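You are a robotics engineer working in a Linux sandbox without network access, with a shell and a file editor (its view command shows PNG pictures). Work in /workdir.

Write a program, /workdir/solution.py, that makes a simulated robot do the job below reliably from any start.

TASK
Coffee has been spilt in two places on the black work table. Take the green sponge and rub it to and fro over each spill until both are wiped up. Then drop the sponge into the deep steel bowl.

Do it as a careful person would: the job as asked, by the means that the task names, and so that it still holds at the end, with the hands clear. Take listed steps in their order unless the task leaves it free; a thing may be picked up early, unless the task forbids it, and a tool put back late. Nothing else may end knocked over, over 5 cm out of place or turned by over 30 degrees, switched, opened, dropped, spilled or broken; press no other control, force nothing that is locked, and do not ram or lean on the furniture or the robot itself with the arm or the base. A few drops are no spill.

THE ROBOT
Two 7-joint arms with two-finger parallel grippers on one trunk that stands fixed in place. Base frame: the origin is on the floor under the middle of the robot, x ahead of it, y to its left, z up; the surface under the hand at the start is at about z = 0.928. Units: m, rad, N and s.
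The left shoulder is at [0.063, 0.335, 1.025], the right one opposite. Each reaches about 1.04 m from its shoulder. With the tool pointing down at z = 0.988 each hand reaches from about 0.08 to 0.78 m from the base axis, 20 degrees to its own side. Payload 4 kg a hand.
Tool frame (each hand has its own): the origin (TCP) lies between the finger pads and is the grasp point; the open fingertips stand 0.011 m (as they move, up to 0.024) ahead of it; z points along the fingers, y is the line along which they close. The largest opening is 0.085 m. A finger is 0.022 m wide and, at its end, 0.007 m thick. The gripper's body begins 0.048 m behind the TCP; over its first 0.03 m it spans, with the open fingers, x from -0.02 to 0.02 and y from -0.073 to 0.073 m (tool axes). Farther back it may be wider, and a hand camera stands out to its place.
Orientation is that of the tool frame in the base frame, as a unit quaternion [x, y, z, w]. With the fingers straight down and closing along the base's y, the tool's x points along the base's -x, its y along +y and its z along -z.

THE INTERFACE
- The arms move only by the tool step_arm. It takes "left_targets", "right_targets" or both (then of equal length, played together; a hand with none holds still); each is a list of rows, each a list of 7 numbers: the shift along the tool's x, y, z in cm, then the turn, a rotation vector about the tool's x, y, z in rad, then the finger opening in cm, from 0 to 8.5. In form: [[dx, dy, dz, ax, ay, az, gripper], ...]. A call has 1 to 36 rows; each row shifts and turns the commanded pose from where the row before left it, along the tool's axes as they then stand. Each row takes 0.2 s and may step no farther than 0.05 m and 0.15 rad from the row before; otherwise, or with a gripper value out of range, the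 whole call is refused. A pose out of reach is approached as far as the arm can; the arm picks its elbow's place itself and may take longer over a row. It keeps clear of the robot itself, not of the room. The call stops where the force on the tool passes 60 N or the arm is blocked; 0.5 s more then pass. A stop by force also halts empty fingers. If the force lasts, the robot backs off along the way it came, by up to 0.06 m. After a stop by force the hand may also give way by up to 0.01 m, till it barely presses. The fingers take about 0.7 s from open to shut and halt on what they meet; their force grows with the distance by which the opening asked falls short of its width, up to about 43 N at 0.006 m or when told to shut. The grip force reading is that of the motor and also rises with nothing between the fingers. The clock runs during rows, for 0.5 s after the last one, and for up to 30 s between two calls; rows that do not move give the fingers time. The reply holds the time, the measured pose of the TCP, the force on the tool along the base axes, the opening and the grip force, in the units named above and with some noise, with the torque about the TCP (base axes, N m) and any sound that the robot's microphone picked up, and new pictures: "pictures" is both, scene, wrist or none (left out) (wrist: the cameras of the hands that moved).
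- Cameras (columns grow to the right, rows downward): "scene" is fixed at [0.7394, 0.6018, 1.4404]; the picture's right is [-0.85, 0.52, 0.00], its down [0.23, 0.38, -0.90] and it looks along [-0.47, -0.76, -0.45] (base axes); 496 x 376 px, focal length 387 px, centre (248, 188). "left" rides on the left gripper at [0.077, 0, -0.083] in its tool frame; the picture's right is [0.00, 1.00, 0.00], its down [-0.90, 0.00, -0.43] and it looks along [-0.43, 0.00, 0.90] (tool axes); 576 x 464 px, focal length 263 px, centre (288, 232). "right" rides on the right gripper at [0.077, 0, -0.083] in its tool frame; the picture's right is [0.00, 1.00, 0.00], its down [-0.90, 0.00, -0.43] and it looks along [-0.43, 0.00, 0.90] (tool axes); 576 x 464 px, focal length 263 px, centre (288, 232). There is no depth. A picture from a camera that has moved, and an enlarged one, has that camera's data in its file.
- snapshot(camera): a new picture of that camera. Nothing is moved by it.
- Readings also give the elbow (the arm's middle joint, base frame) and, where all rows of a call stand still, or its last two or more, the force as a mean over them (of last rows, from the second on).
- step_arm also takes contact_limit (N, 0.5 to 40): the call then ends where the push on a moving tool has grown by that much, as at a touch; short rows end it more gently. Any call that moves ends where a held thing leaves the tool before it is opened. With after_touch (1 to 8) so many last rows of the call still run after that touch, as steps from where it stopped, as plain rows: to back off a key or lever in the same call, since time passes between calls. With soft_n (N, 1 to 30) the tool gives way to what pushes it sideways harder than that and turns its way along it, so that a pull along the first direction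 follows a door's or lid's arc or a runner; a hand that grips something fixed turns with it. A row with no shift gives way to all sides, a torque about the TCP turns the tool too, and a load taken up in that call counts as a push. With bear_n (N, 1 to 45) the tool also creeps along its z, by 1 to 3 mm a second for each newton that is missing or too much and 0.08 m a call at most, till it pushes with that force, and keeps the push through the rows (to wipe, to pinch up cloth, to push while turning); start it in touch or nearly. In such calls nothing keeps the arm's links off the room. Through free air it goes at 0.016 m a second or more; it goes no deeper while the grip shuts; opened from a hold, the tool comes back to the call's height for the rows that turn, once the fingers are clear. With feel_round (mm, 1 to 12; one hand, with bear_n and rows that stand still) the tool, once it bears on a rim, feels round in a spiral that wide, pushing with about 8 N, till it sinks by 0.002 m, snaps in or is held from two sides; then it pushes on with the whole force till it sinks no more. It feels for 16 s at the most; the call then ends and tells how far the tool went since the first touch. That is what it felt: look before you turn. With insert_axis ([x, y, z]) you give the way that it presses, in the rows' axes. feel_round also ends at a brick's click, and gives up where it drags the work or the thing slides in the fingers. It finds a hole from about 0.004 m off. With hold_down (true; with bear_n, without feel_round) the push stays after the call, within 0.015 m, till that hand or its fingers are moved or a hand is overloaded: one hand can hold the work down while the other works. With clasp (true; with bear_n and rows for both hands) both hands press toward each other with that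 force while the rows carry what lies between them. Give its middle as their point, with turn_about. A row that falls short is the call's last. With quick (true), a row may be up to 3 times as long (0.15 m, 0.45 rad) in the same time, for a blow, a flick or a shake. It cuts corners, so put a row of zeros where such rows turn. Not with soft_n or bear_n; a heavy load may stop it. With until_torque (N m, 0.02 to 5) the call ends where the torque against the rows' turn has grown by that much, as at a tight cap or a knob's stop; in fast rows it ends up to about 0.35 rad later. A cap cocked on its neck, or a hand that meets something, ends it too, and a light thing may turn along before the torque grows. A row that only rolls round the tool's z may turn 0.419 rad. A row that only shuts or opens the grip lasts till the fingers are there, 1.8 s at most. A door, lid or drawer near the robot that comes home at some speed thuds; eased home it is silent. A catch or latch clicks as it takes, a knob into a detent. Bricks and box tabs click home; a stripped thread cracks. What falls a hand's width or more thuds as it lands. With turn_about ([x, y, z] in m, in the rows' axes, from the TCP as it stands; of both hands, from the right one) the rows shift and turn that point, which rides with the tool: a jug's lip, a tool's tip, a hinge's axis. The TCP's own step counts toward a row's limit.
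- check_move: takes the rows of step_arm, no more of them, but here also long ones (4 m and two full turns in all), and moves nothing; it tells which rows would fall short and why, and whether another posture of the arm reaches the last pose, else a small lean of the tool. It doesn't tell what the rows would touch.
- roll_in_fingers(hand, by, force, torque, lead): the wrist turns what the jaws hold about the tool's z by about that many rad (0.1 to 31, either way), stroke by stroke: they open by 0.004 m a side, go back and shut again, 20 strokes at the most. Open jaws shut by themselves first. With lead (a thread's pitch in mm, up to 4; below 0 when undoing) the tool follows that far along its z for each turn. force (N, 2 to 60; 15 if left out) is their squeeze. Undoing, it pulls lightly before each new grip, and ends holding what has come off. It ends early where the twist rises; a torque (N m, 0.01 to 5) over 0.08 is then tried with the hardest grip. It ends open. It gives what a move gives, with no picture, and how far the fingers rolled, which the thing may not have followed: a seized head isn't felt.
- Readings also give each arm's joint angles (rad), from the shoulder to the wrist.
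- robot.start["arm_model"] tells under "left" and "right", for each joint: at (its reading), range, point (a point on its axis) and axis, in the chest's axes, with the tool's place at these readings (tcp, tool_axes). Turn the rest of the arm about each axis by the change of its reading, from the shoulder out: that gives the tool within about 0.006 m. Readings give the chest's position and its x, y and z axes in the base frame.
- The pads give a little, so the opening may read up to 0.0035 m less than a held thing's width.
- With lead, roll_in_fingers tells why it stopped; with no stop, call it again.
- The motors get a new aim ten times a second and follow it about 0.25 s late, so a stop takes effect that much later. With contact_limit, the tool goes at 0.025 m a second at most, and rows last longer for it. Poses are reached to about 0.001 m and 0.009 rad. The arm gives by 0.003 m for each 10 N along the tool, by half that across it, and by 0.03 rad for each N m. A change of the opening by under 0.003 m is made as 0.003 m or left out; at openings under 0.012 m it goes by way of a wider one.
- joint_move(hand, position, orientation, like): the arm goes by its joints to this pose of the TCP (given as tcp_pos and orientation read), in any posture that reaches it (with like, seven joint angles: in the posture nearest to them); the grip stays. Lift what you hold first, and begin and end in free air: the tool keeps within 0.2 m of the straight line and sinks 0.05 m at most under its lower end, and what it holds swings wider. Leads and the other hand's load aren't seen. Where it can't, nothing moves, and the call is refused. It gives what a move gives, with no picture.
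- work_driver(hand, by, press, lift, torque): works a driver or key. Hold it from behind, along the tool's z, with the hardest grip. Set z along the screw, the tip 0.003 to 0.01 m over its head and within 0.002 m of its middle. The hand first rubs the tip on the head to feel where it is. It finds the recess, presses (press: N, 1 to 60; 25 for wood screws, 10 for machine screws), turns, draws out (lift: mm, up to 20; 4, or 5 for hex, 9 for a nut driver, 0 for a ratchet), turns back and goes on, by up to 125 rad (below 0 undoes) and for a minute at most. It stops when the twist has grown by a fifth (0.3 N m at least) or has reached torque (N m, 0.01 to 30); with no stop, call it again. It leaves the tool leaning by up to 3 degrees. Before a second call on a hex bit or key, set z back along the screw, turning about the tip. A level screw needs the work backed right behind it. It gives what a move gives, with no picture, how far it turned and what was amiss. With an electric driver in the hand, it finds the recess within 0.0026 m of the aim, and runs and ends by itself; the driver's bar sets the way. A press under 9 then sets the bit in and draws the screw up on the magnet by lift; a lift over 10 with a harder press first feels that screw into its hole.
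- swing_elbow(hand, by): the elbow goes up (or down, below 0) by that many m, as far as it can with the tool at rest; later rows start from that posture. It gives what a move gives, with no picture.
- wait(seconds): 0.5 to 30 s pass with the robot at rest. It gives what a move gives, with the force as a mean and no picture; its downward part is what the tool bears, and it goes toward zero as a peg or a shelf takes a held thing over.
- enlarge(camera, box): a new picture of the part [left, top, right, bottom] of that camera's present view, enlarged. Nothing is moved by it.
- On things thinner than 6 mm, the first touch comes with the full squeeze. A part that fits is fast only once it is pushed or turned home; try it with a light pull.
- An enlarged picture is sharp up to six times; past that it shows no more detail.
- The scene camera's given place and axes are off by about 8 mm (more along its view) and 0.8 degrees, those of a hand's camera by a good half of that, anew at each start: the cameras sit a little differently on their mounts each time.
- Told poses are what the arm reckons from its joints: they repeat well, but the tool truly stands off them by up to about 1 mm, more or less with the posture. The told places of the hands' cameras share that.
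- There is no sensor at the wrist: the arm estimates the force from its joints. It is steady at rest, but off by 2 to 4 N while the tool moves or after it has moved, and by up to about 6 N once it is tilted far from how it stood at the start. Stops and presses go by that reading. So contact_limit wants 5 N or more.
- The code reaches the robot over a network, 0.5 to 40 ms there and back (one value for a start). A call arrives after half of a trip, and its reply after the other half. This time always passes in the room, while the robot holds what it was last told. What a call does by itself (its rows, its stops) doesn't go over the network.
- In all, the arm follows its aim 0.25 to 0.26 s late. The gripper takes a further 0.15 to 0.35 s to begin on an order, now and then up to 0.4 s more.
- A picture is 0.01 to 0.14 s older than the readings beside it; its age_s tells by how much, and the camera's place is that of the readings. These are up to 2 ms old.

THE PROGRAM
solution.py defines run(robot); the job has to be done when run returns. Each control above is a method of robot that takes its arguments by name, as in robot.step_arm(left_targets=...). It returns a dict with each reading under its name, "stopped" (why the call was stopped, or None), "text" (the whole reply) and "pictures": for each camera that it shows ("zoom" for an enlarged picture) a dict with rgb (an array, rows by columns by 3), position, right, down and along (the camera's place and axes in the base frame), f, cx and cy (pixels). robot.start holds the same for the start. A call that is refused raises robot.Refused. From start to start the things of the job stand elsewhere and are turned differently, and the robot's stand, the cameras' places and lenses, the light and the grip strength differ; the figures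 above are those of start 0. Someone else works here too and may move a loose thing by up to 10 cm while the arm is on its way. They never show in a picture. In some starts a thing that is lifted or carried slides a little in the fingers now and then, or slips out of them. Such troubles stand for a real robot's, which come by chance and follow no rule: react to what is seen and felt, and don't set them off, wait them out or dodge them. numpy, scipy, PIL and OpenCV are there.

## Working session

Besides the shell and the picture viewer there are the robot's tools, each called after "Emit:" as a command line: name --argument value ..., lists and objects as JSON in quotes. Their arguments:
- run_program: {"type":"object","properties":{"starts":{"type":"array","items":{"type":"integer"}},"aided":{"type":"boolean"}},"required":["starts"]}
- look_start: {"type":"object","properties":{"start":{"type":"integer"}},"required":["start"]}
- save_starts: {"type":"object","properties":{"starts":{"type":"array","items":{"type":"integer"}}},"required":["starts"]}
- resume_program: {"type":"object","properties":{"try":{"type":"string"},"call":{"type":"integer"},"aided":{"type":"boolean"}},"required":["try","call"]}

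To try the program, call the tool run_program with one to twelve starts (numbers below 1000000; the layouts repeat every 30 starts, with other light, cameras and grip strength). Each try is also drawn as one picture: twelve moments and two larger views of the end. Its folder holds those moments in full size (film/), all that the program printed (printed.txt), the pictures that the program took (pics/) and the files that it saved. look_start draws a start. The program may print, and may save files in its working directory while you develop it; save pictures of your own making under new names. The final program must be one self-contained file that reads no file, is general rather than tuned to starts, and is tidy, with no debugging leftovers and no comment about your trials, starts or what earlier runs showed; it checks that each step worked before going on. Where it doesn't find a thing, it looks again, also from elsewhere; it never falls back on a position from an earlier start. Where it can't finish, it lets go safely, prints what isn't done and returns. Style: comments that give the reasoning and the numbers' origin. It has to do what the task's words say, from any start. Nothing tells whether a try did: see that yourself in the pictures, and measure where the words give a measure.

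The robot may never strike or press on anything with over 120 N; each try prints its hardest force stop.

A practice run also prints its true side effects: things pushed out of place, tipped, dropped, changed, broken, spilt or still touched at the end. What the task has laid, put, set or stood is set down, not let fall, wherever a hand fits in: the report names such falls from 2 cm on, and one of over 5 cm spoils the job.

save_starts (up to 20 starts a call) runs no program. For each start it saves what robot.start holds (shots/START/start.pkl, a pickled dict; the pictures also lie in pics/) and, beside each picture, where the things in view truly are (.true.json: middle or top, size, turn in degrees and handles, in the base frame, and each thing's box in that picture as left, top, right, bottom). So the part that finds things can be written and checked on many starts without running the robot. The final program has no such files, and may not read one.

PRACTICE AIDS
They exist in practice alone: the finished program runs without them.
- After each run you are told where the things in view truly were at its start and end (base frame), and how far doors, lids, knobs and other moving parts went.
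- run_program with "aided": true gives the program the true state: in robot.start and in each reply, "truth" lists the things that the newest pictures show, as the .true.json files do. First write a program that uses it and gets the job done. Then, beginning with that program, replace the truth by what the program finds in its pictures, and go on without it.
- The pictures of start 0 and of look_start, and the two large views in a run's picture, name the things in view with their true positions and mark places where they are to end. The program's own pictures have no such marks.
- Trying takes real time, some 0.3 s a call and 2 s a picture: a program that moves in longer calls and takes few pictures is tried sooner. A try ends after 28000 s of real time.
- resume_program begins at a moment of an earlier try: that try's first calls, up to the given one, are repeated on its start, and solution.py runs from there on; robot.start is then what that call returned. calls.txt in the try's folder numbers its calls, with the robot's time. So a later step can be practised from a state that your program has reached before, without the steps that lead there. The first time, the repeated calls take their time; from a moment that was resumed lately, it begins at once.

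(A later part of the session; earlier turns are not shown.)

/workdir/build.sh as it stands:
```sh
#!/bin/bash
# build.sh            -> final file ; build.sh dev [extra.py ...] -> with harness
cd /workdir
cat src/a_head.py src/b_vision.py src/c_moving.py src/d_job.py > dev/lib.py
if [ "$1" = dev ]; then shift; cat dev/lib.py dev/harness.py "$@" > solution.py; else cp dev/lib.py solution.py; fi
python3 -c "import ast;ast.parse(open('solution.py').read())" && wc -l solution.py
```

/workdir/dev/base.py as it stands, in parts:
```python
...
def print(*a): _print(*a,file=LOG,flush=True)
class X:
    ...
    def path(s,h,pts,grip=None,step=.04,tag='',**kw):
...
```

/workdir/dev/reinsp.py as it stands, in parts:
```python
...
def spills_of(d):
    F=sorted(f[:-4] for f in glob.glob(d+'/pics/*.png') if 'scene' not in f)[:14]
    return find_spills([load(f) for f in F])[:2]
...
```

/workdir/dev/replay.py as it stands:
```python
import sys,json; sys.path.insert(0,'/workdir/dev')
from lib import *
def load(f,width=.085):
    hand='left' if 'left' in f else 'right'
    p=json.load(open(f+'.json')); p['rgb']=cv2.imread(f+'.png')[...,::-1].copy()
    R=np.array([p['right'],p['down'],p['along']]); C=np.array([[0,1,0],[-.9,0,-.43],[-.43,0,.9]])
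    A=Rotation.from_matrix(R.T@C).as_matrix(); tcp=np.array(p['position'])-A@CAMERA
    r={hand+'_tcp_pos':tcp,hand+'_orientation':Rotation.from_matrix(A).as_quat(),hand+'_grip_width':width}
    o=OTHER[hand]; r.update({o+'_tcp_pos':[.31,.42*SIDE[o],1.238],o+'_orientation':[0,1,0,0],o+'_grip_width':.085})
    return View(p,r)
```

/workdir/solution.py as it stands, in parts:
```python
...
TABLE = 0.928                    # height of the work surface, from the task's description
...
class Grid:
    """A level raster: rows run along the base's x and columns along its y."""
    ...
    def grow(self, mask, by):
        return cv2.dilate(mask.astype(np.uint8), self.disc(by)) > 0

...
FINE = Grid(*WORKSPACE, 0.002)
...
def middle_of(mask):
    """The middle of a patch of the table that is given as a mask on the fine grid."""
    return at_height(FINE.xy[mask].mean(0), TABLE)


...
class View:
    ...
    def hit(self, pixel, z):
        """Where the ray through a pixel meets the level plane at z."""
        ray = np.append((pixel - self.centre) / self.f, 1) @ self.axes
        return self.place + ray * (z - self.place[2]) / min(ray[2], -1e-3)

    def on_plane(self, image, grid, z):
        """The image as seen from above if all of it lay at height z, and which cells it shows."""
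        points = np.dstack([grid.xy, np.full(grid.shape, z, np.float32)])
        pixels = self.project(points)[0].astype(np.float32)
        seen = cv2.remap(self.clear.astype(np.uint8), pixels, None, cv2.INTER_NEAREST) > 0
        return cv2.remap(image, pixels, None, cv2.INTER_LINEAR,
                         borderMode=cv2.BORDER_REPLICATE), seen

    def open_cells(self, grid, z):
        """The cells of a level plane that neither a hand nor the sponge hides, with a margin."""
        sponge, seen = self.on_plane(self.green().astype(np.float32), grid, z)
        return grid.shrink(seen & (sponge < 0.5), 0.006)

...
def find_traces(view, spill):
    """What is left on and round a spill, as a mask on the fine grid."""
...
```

View /workdir/dev/o.png

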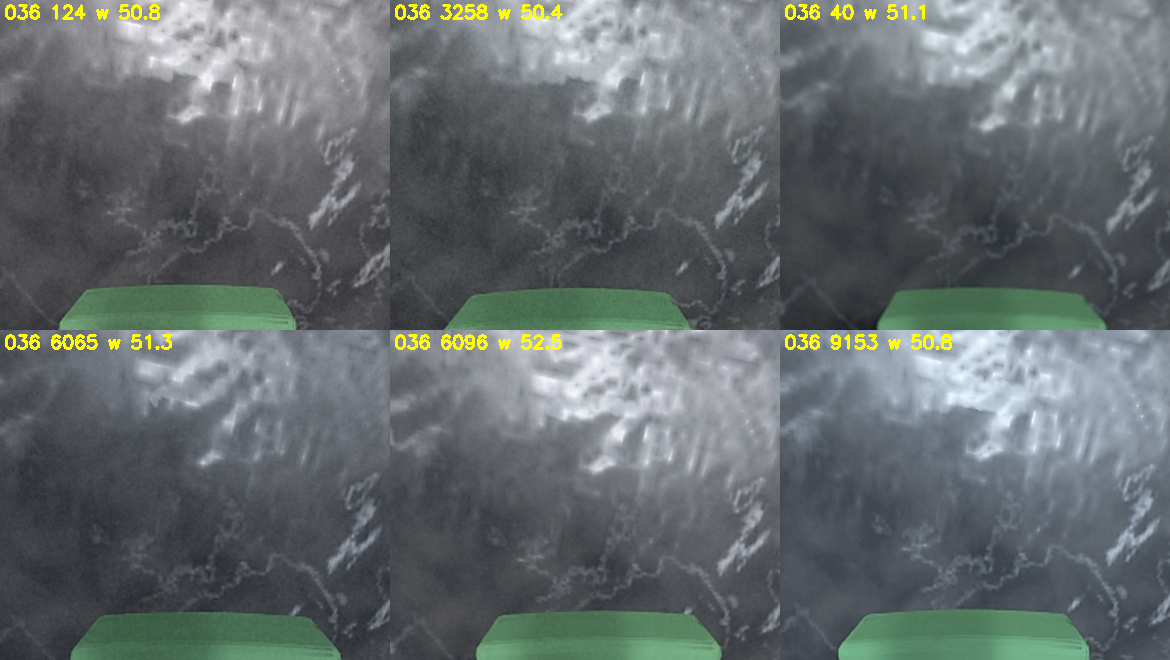

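```bash
cd /workdir; ./build.sh; cp solution.py dev/final_candidate.py; md5sum solution.py; awk 'length>100{print FNR": "length}' solution.py; grep -cE "pickle|open\(|truth" solution.py; diff runs/034_start9054/solution.py solution.py; ls runs | grep -cE "start(50[0-9]{4})$"
```

```text
912 solution.py
22d64af4ff2b36f3cfa8ea3d5459eed0  solution.py
0
294c294,297
<     drops = near & (brown > 0.06)      # well above the grain, well below a puddle
---
>     # Coffee is darker than the stone. Burnt-out glare is not, but may pass for brown in blue light.
>     shade = view.on_plane(view.rgb[..., 1], FINE, TABLE)[0]
>     dark = shade < 1.5 * np.median(shade[near])
>     drops = near & dark & (brown > 0.06)               # well above the grain, well below a puddle
792,793c795,797
<         # Squeezed foam holds less coffee, so it is pinched by no more than a sixth.
<         self.arms.grip(hand, 0.845 * sponge.size[1])
---
>         # Foam that is squeezed by a sixth holds too little for both spills. The fingers land up
>         # to 2 mm off, so an eighth is asked for.
>         self.arms.grip(hand, 0.875 * sponge.size[1])
0
```

Emit:
run_program --starts '[501002,501035,501069,501101,501135,501168,501202,501235,501266,501299]'

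```text
start 501002: the program ran to its end; ended at 198 s after 104 calls; force stops 0; side effects: none; picture: runs/037_start501002/film.png
truly, at the start (base frame, m): green sponge middle [0.57, 0.15, 0.943]; deep steel bowl middle [0.356, -0.301, 0.978], turned -30.0 degrees; brass pestle middle [0.575, -0.165, 0.998], turned -90.0 degrees; cream jug middle [0.622, 0.021, 0.978], turned 110.0 degrees; brass mortar middle [0.64, -0.26, 0.964], turned -90.0 degrees; front noodle roll middle [0.704, 0.25, 1.016], turned to 0.0 degrees (shut 0.0, open 360.0); back noodle roll middle [0.733, 0.25, 1.016], turned to 0.0 degrees (shut 0.0, open 360.0)
truly, at the end (base frame, m): green sponge middle [0.354, -0.299, 0.963]; deep steel bowl middle [0.356, -0.301, 0.978], turned -30.0 degrees; sour cherry middle [0.593, -0.422, 0.942], turned -90.0 degrees; sour cherry middle [0.593, -0.399, 0.942], turned -90.0 degrees; saucer middle [0.605, -0.41, 0.937], turned -90.0 degrees; sour cherry middle [0.616, -0.422, 0.942], turned -90.0 degrees; sour cherry middle [0.616, -0.399, 0.942], turned -90.0 degrees; brass pestle middle [0.575, -0.165, 0.998], turned -90.0 degrees
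truly, parts that move: front noodle roll turns from 0 (shut) to 360 (open) degrees: 0 at the start, 0 to 0 on the way, 0 at the end; back noodle roll turns from 0 (shut) to 360 (open) degrees: 0 at the start, 0 to 0 on the way, 0 at the end; noodle roller crank turns from 0 (shut) to 360 (open) degrees: 0 at the start, 0 to 0 on the way, 0 at the end; cherry stoner plunger slides from 0 (shut) to 22 (open) mm: -0 at the start, -0 to -0 on the way, -0 at the end; butter churn crank turns from 0 (shut) to 360 (open) degrees: 0 at the start, 0 to 0 on the way, 0 at the end; churn dasher turns from 0 (shut) to 360 (open) degrees: 0 at the start, 0 to 0 on the way, 0 at the end
Both spills are wiped up and the sponge is in the bowl.

start 501035: the program ran to its end; ended at 209 s after 105 calls; force stops 0; side effects: none; picture: runs/037_start501035/film.png
truly, at the start (base frame, m): green sponge middle [0.67, 0.2, 0.943]; deep steel bowl middle [0.462, -0.317, 0.978], turned 23.0 degrees; brass pestle middle [0.675, -0.115, 0.998], turned -90.0 degrees
truly, at the end (base frame, m): green sponge middle [0.461, -0.32, 0.962]; deep steel bowl middle [0.462, -0.317, 0.978], turned 23.0 degrees
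truly, parts that move: cherry stoner plunger slides from 0 (shut) to 22 (open) mm: -0 at the start, -0 to -0 on the way, -0 at the end; front noodle roll turns from 0 (shut) to 360 (open) degrees: 0 at the start, 0 to 0 on the way, 0 at the end; back noodle roll turns from 0 (shut) to 360 (open) degrees: 0 at the start, 0 to 0 on the way, 0 at the end; noodle roller crank turns from 0 (shut) to 360 (open) degrees: 0 at the start, 0 to 0 on the way, 0 at the end; butter churn crank turns from 0 (shut) to 360 (open) degrees: 0 at the start, 0 to 0 on the way, 0 at the end; churn dasher turns from 0 (shut) to 360 (open) degrees: 0 at the start, 0 to 0 on the way, 0 at the end
Both spills are wiped up and the sponge is in the bowl.

start 501069: the program ran to its end; ended at 208 s after 108 calls; force stops 0; side effects: none; picture: runs/037_start501069/film.png
truly, at the start (base frame, m): green sponge middle [0.62, 0.15, 0.943]; deep steel bowl middle [0.449, -0.256, 0.978], turned 73.0 degrees; brass pestle middle [0.625, -0.165, 0.998], turned -90.0 degrees; cream jug middle [0.672, 0.021, 0.978], turned 110.0 degrees; brass mortar middle [0.69, -0.26, 0.964], turned -90.0 degrees
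truly, at the end (base frame, m): green sponge middle [0.448, -0.255, 0.964]; deep steel bowl middle [0.449, -0.256, 0.978], turned 73.0 degrees; sour cherry middle [0.643, -0.422, 0.942], turned -90.0 degrees; sour cherry middle [0.643, -0.399, 0.942], turned -90.0 degrees
truly, parts that move: cherry stoner plunger slides from 0 (shut) to 22 (open) mm: -0 at the start, -0 to -0 on the way, -0 at the end; front noodle roll turns from 0 (shut) to 360 (open) degrees: 0 at the start, 0 to 0 on the way, 0 at the end; back noodle roll turns from 0 (shut) to 360 (open) degrees: 0 at the start, 0 to 0 on the way, 0 at the end; noodle roller crank turns from 0 (shut) to 360 (open) degrees: 0 at the start, 0 to 0 on the way, 0 at the end; butter churn crank turns from 0 (shut) to 360 (open) degrees: 0 at the start, 0 to 0 on the way, 0 at the end; churn dasher turns from 0 (shut) to 360 (open) degrees: 0 at the start, 0 to 0 on the way, 0 at the end
Both spills are wiped up and the sponge is in the bowl.

start 501101: the program ran to its end; ended at 201 s after 106 calls; force stops 0; side effects: none; picture: runs/037_start501101/film.png
truly, at the start (base frame, m): green sponge middle [0.57, 0.25, 0.943]; deep steel bowl middle [0.429, -0.211, 0.978], turned 66.0 degrees; brass pestle middle [0.575, -0.065, 0.998], turned -90.0 degrees; brass mortar middle [0.64, -0.16, 0.964], turned -90.0 degrees; cream jug middle [0.622, 0.121, 0.978], turned 110.0 degrees; sour cherry middle [0.593, -0.299, 0.942], turned -90.0 degrees; dried lime middle [0.696, -0.037, 0.942], turned -90.0 degrees; sour cherry middle [0.616, -0.299, 0.942], turned -90.0 degrees; sour cherry middle [0.593, -0.322, 0.942], turned -90.0 degrees; saucer middle [0.605, -0.31, 0.937], turned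 -90.0 degrees
truly, at the end (base frame, m): green sponge middle [0.43, -0.209, 0.963]; deep steel bowl middle [0.429, -0.211, 0.978], turned 66.0 degrees; sour cherry middle [0.593, -0.322, 0.942], turned -90.0 degrees; sour cherry middle [0.593, -0.299, 0.942], turned -90.0 degrees; saucer middle [0.605, -0.31, 0.937], turned -90.0 degrees; sour cherry middle [0.616, -0.322, 0.942], turned -90.0 degrees; sour cherry middle [0.616, -0.299, 0.942], turned -90.0 degrees
truly, parts that move: noodle roller crank turns from 0 (shut) to 360 (open) degrees: 0 at the start, 0 to 0 on the way, 0 at the end; cherry stoner plunger slides from 0 (shut) to 22 (open) mm: -0 at the start, -0 to -0 on the way, -0 at the end; front noodle roll turns from 0 (shut) to 360 (open) degrees: 0 at the start, 0 to 0 on the way, 0 at the end; back noodle roll turns from 0 (shut) to 360 (open) degrees: 0 at the start, 0 to 0 on the way, 0 at the end; butter churn crank turns from 0 (shut) to 360 (open) degrees: 0 at the start, 0 to 0 on the way, 0 at the end; churn dasher turns from 0 (shut) to 360 (open) degrees: 0 at the start, 0 to 0 on the way, 0 at the end
Both spills are wiped up and the sponge is in the bowl.

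start 501135: the program ran to its end; ended at 202 s after 108 calls; force stops 0; side effects: none; picture: runs/037_start501135/film.png
truly, at the start (base frame, m): green sponge middle [0.57, 0.2, 0.943]; deep steel bowl middle [0.391, -0.214, 0.978], turned -46.0 degrees; brass pestle middle [0.575, -0.115, 0.998], turned -90.0 degrees; cream jug middle [0.622, 0.071, 0.978], turned 110.0 degrees; brass mortar middle [0.64, -0.21, 0.964], turned -90.0 degrees; dried lime middle [0.696, -0.087, 0.942], turned -90.0 degrees
truly, at the end (base frame, m): green sponge middle [0.391, -0.21, 0.962]; deep steel bowl middle [0.391, -0.214, 0.978], turned -46.0 degrees; sour cherry middle [0.593, -0.372, 0.942], turned -90.0 degrees; sour cherry middle [0.593, -0.349, 0.942], turned -90.0 degrees; saucer middle [0.605, -0.36, 0.937], turned -90.0 degrees; sour cherry middle [0.616, -0.372, 0.942], turned -90.0 degrees; sour cherry middle [0.616, -0.349, 0.942], turned -90.0 degrees
truly, parts that move: cherry stoner plunger slides from 0 (shut) to 22 (open) mm: -0 at the start, -0 to -0 on the way, -0 at the end; front noodle roll turns from 0 (shut) to 360 (open) degrees: 0 at the start, 0 to 0 on the way, 0 at the end; back noodle roll turns from 0 (shut) to 360 (open) degrees: 0 at the start, 0 to 0 on the way, 0 at the end; noodle roller crank turns from 0 (shut) to 360 (open) degrees: 0 at the start, 0 to 0 on the way, 0 at the end; butter churn crank turns from 0 (shut) to 360 (open) degrees: 0 at the start, 0 to 0 on the way, 0 at the end; churn dasher turns from 0 (shut) to 360 (open) degrees: 0 at the start, 0 to 0 on the way, 0 at the end
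Both spills are wiped up and the sponge is in the bowl.

start 501168: the program ran to its end; ended at 200 s after 103 calls; force stops 0; side effects: none; picture: runs/037_start501168/film.png
truly, at the start (base frame, m): green sponge middle [0.62, 0.2, 0.943]; deep steel bowl middle [0.461, -0.371, 0.978], turned 128.0 degrees; brass pestle middle [0.625, -0.115, 0.998], turned -90.0 degrees; cream jug middle [0.672, 0.071, 0.978], turned 110.0 degrees; brass mortar middle [0.69, -0.21, 0.964], turned -90.0 degrees
truly, at the end (base frame, m): green sponge middle [0.465, -0.378, 0.961]; deep steel bowl middle [0.461, -0.372, 0.978], turned 128.0 degrees; sour cherry middle [0.643, -0.372, 0.942], turned -90.0 degrees
truly, parts that move: cherry stoner plunger slides from 0 (shut) to 22 (open) mm: -0 at the start, -0 to -0 on the way, -0 at the end; front noodle roll turns from 0 (shut) to 360 (open) degrees: 0 at the start, 0 to 0 on the way, 0 at the end; back noodle roll turns from 0 (shut) to 360 (open) degrees: 0 at the start, 0 to 0 on the way, 0 at the end; noodle roller crank turns from 0 (shut) to 360 (open) degrees: 0 at the start, 0 to 0 on the way, 0 at the end; butter churn crank turns from 0 (shut) to 360 (open) degrees: 0 at the start, 0 to 0 on the way, 0 at the end; churn dasher turns from 0 (shut) to 360 (open) degrees: 0 at the start, 0 to 0 on the way, 0 at the end
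Both spills are wiped up and the sponge is in the bowl.

start 501202: the program ran to its end; ended at 206 s after 105 calls; force stops 0; side effects: none; picture: runs/037_start501202/film.png
truly, at the start (base frame, m): green sponge middle [0.62, 0.2, 0.943]; deep steel bowl middle [0.468, -0.293, 0.978], turned -141.0 degrees; brass pestle middle [0.625, -0.115, 0.998], turned -90.0 degrees; cream jug middle [0.672, 0.071, 0.978], turned 110.0 degrees; brass mortar middle [0.69, -0.21, 0.964], turned -90.0 degrees
truly, at the end (base frame, m): green sponge middle [0.472, -0.298, 0.96]; deep steel bowl middle [0.468, -0.293, 0.978], turned -141.0 degrees; sour cherry middle [0.643, -0.372, 0.942], turned -90.0 degrees
truly, parts that move: cherry stoner plunger slides from 0 (shut) to 22 (open) mm: -0 at the start, -0 to -0 on the way, -0 at the end; front noodle roll turns from 0 (shut) to 360 (open) degrees: 0 at the start, 0 to 0 on the way, 0 at the end; back noodle roll turns from 0 (shut) to 360 (open) degrees: 0 at the start, 0 to 0 on the way, 0 at the end; noodle roller crank turns from 0 (shut) to 360 (open) degrees: 0 at the start, 0 to 0 on the way, 0 at the end; butter churn crank turns from 0 (shut) to 360 (open) degrees: 0 at the start, 0 to 0 on the way, 0 at the end; churn dasher turns from 0 (shut) to 360 (open) degrees: 0 at the start, 0 to 0 on the way, 0 at the end
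Both spills are wiped up and the sponge is in the bowl.

start 501235: the program ran to its end; ended at 201 s after 108 calls; force stops 0; side effects: none; picture: runs/037_start501235/film.png
truly, at the start (base frame, m): green sponge middle [0.67, 0.2, 0.943]; deep steel bowl middle [0.493, -0.229, 0.978], turned 123.0 degrees; brass pestle middle [0.675, -0.115, 0.998], turned -90.0 degrees
truly, at the end (base frame, m): green sponge middle [0.497, -0.234, 0.96]; deep steel bowl middle [0.493, -0.229, 0.978], turned 123.0 degrees
truly, parts that move: cherry stoner plunger slides from 0 (shut) to 22 (open) mm: -0 at the start, -0 to -0 on the way, -0 at the end; front noodle roll turns from 0 (shut) to 360 (open) degrees: 0 at the start, 0 to 0 on the way, 0 at the end; back noodle roll turns from 0 (shut) to 360 (open) degrees: 0 at the start, 0 to 0 on the way, 0 at the end; noodle roller crank turns from 0 (shut) to 360 (open) degrees: 0 at the start, 0 to 0 on the way, 0 at the end; butter churn crank turns from 0 (shut) to 360 (open) degrees: 0 at the start, 0 to 0 on the way, 0 at the end; churn dasher turns from 0 (shut) to 360 (open) degrees: 0 at the start, 0 to 0 on the way, 0 at the end
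Both spills are wiped up and the sponge is in the bowl.

start 501266: the program ran to its end; ended at 241 s after 111 calls; force stops 0; side effects: none; picture: runs/037_start501266/film.png
truly, at the start (base frame, m): green sponge middle [0.62, 0.25, 0.943]; deep steel bowl middle [0.404, -0.118, 0.978], turned -156.0 degrees; brass pestle middle [0.625, -0.065, 0.998], turned -90.0 degrees; brass mortar middle [0.69, -0.16, 0.964], turned -90.0 degrees; cream jug middle [0.672, 0.121, 0.978], turned 110.0 degrees; dried lime middle [0.746, -0.037, 0.942], turned -90.0 degrees; sour cherry middle [0.643, -0.299, 0.942], turned -90.0 degrees; sour cherry middle [0.666, -0.299, 0.942], turned -90.0 degrees; sour cherry middle [0.643, -0.322, 0.942], turned -90.0 degrees; saucer middle [0.655, -0.31, 0.937], turned -90.0 degrees; dried lime middle [0.789, -0.035, 0.942], turned -90.0 degrees; sour cherry middle [0.666, -0.322, 0.942], turned -90.0 degrees
truly, at the end (base frame, m): green sponge middle [0.404, -0.116, 0.963]; deep steel bowl middle [0.404, -0.118, 0.978], turned -156.0 degrees
truly, parts that move: cherry stoner plunger slides from 0 (shut) to 22 (open) mm: -0 at the start, -0 to -0 on the way, -0 at the end; front noodle roll turns from 0 (shut) to 360 (open) degrees: 0 at the start, 0 to 0 on the way, 0 at the end; back noodle roll turns from 0 (shut) to 360 (open) degrees: 0 at the start, 0 to 0 on the way, 0 at the end; noodle roller crank turns from 0 (shut) to 360 (open) degrees: 0 at the start, 0 to 0 on the way, 0 at the end; butter churn crank turns from 0 (shut) to 360 (open) degrees: 0 at the start, 0 to 0 on the way, 0 at the end; churn dasher turns from 0 (shut) to 360 (open) degrees: 0 at the start, 0 to 0 on the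 way, 0 at the end
Both spills are wiped up and the sponge is in the bowl.

start 501299: the program ran to its end; ended at 237 s after 118 calls; force stops 0; side effects: none; picture: runs/037_start501299/film.png
truly, at the start (base frame, m): green sponge middle [0.62, 0.2, 0.943]; deep steel bowl middle [0.478, -0.18, 0.978], turned -103.0 degrees; brass pestle middle [0.625, -0.115, 0.998], turned -90.0 degrees; cream jug middle [0.672, 0.071, 0.978], turned 110.0 degrees; brass mortar middle [0.69, -0.21, 0.964], turned -90.0 degrees
truly, at the end (base frame, m): green sponge middle [0.478, -0.181, 0.963]; deep steel bowl middle [0.478, -0.18, 0.978], turned -103.0 degrees; sour cherry middle [0.643, -0.372, 0.942], turned -90.0 degrees
truly, parts that move: cherry stoner plunger slides from 0 (shut) to 22 (open) mm: -0 at the start, -0 to -0 on the way, -0 at the end; front noodle roll turns from 0 (shut) to 360 (open) degrees: 0 at the start, 0 to 0 on the way, 0 at the end; back noodle roll turns from 0 (shut) to 360 (open) degrees: 0 at the start, 0 to 0 on the way, 0 at the end; noodle roller crank turns from 0 (shut) to 360 (open) degrees: 0 at the start, 0 to 0 on the way, 0 at the end; butter churn crank turns from 0 (shut) to 360 (open) degrees: 0 at the start, 0 to 0 on the way, 0 at the end; churn dasher turns from 0 (shut) to 360 (open) degrees: 0 at the start, 0 to 0 on the way, 0 at the end
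Both spills are wiped up and the sponge is in the bowl.
```

```bash
cd /workdir; md5sum solution.py runs/037_start501299/solution.py; python3 - <<'E'
import sys,glob; sys.path.insert(0,'/workdir/dev')
from reinsp import *
rows=[]
for d in sorted(glob.glob('runs/037_*')):
    S=spills_of(d); F=sorted(f[:-4] for f in glob.glob(d+'/pics/*.png') if 'scene' not in f)
    # an inspection view is the left picture just before each right picture after the pick (the first such is the hold check)
    idx=[i for i in range(15,len(F)) if F[i].endswith('right')][1:]; out=[]; last={}
    for i in idx:
        v=load(F[i-1],.051); c=v.hit(np.array([288,107.]),TABLE); k=int(np.argmin([np.linalg.norm(middle_of(s)-c) for s in S])); m=S[k]
        brown,seen=v.on_plane(v.brown(),FINE,TABLE)[0],v.open_cells(FINE,TABLE); near=FINE.grow(m,.03)&seen
        brown=brown-np.median(brown[near&~FINE.grow(m,.012)]); out.append('spill%d tint %.4f left %d'%(k,np.median(brown[m&seen]),find_traces(v,m).sum())); last[k]=v
    print(d[-6:],len(S),out)
    T=[]
    for k in range(2):
        c=middle_of(S[k]); g=Grid(c[:2]-.08,c[:2]+.08,.001)
        before=max((load(f) for f in F[:14]),key=lambda v:(v.open_cells(FINE,TABLE)[FINE.grow(S[k],.02)].mean().round(2),-np.linalg.norm(v.place-c)))
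        for v in(before,last[k]): T.append((255*np.clip(v.on_plane(v.rgb,g,TABLE)[0]/255,0,1)**.65).astype('u1')[:160,:160,::-1])
    T.append(cv2.resize(cv2.imread(F[-1]+'.png')[70:370,138:438],(160,160),interpolation=cv2.INTER_AREA))
    t=np.hstack(T).copy(); cv2.putText(t,d[-6:],(3,15),0,.5,(0,255,255),1); rows.append(t)
cv2.imwrite('dev/o.png',np.hstack([np.vstack(rows[:5]),np.vstack(rows[5:])]))
E
```

```text
22d64af4ff2b36f3cfa8ea3d5459eed0  solution.py
22d64af4ff2b36f3cfa8ea3d5459eed0  runs/037_start501299/solution.py
501002 2 ['spill1 tint 0.0004 left 0', 'spill0 tint -0.0022 left 0']
501035 2 ['spill0 tint -0.0000 left 0', 'spill1 tint -0.0032 left 0']
501069 2 ['spill0 tint 0.0010 left 0', 'spill1 tint -0.0030 left 0']
501101 2 ['spill1 tint -0.0011 left 0', 'spill0 tint -0.0018 left 0']
501135 2 ['spill1 tint 0.0006 left 0', 'spill0 tint -0.0028 left 0']
501168 2 ['spill1 tint -0.0005 left 0', 'spill0 tint -0.0024 left 0']
501202 2 ['spill1 tint -0.0002 left 0', 'spill0 tint -0.0024 left 0']
501235 2 ['spill1 tint -0.0006 left 0', 'spill0 tint -0.0017 left 0']
501266 2 ['spill1 tint -0.0008 left 0', 'spill0 tint -0.0018 left 0']
501299 2 ['spill1 tint -0.0004 left 0', 'spill0 tint 0.0037 left 2124', 'spill0 tint -0.0015 left 0']
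```

View /workdir/dev/o.png

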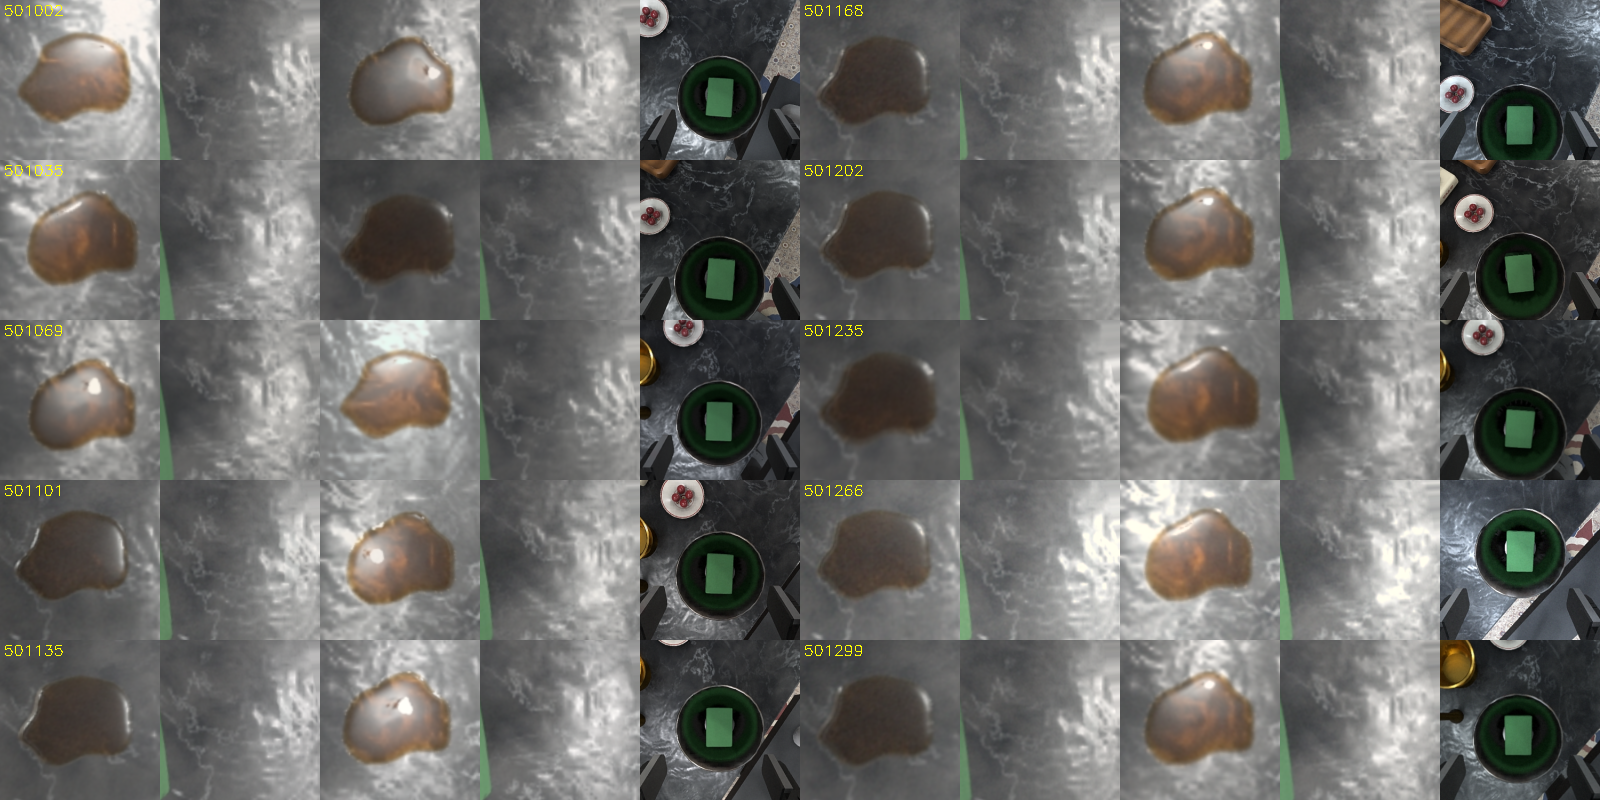

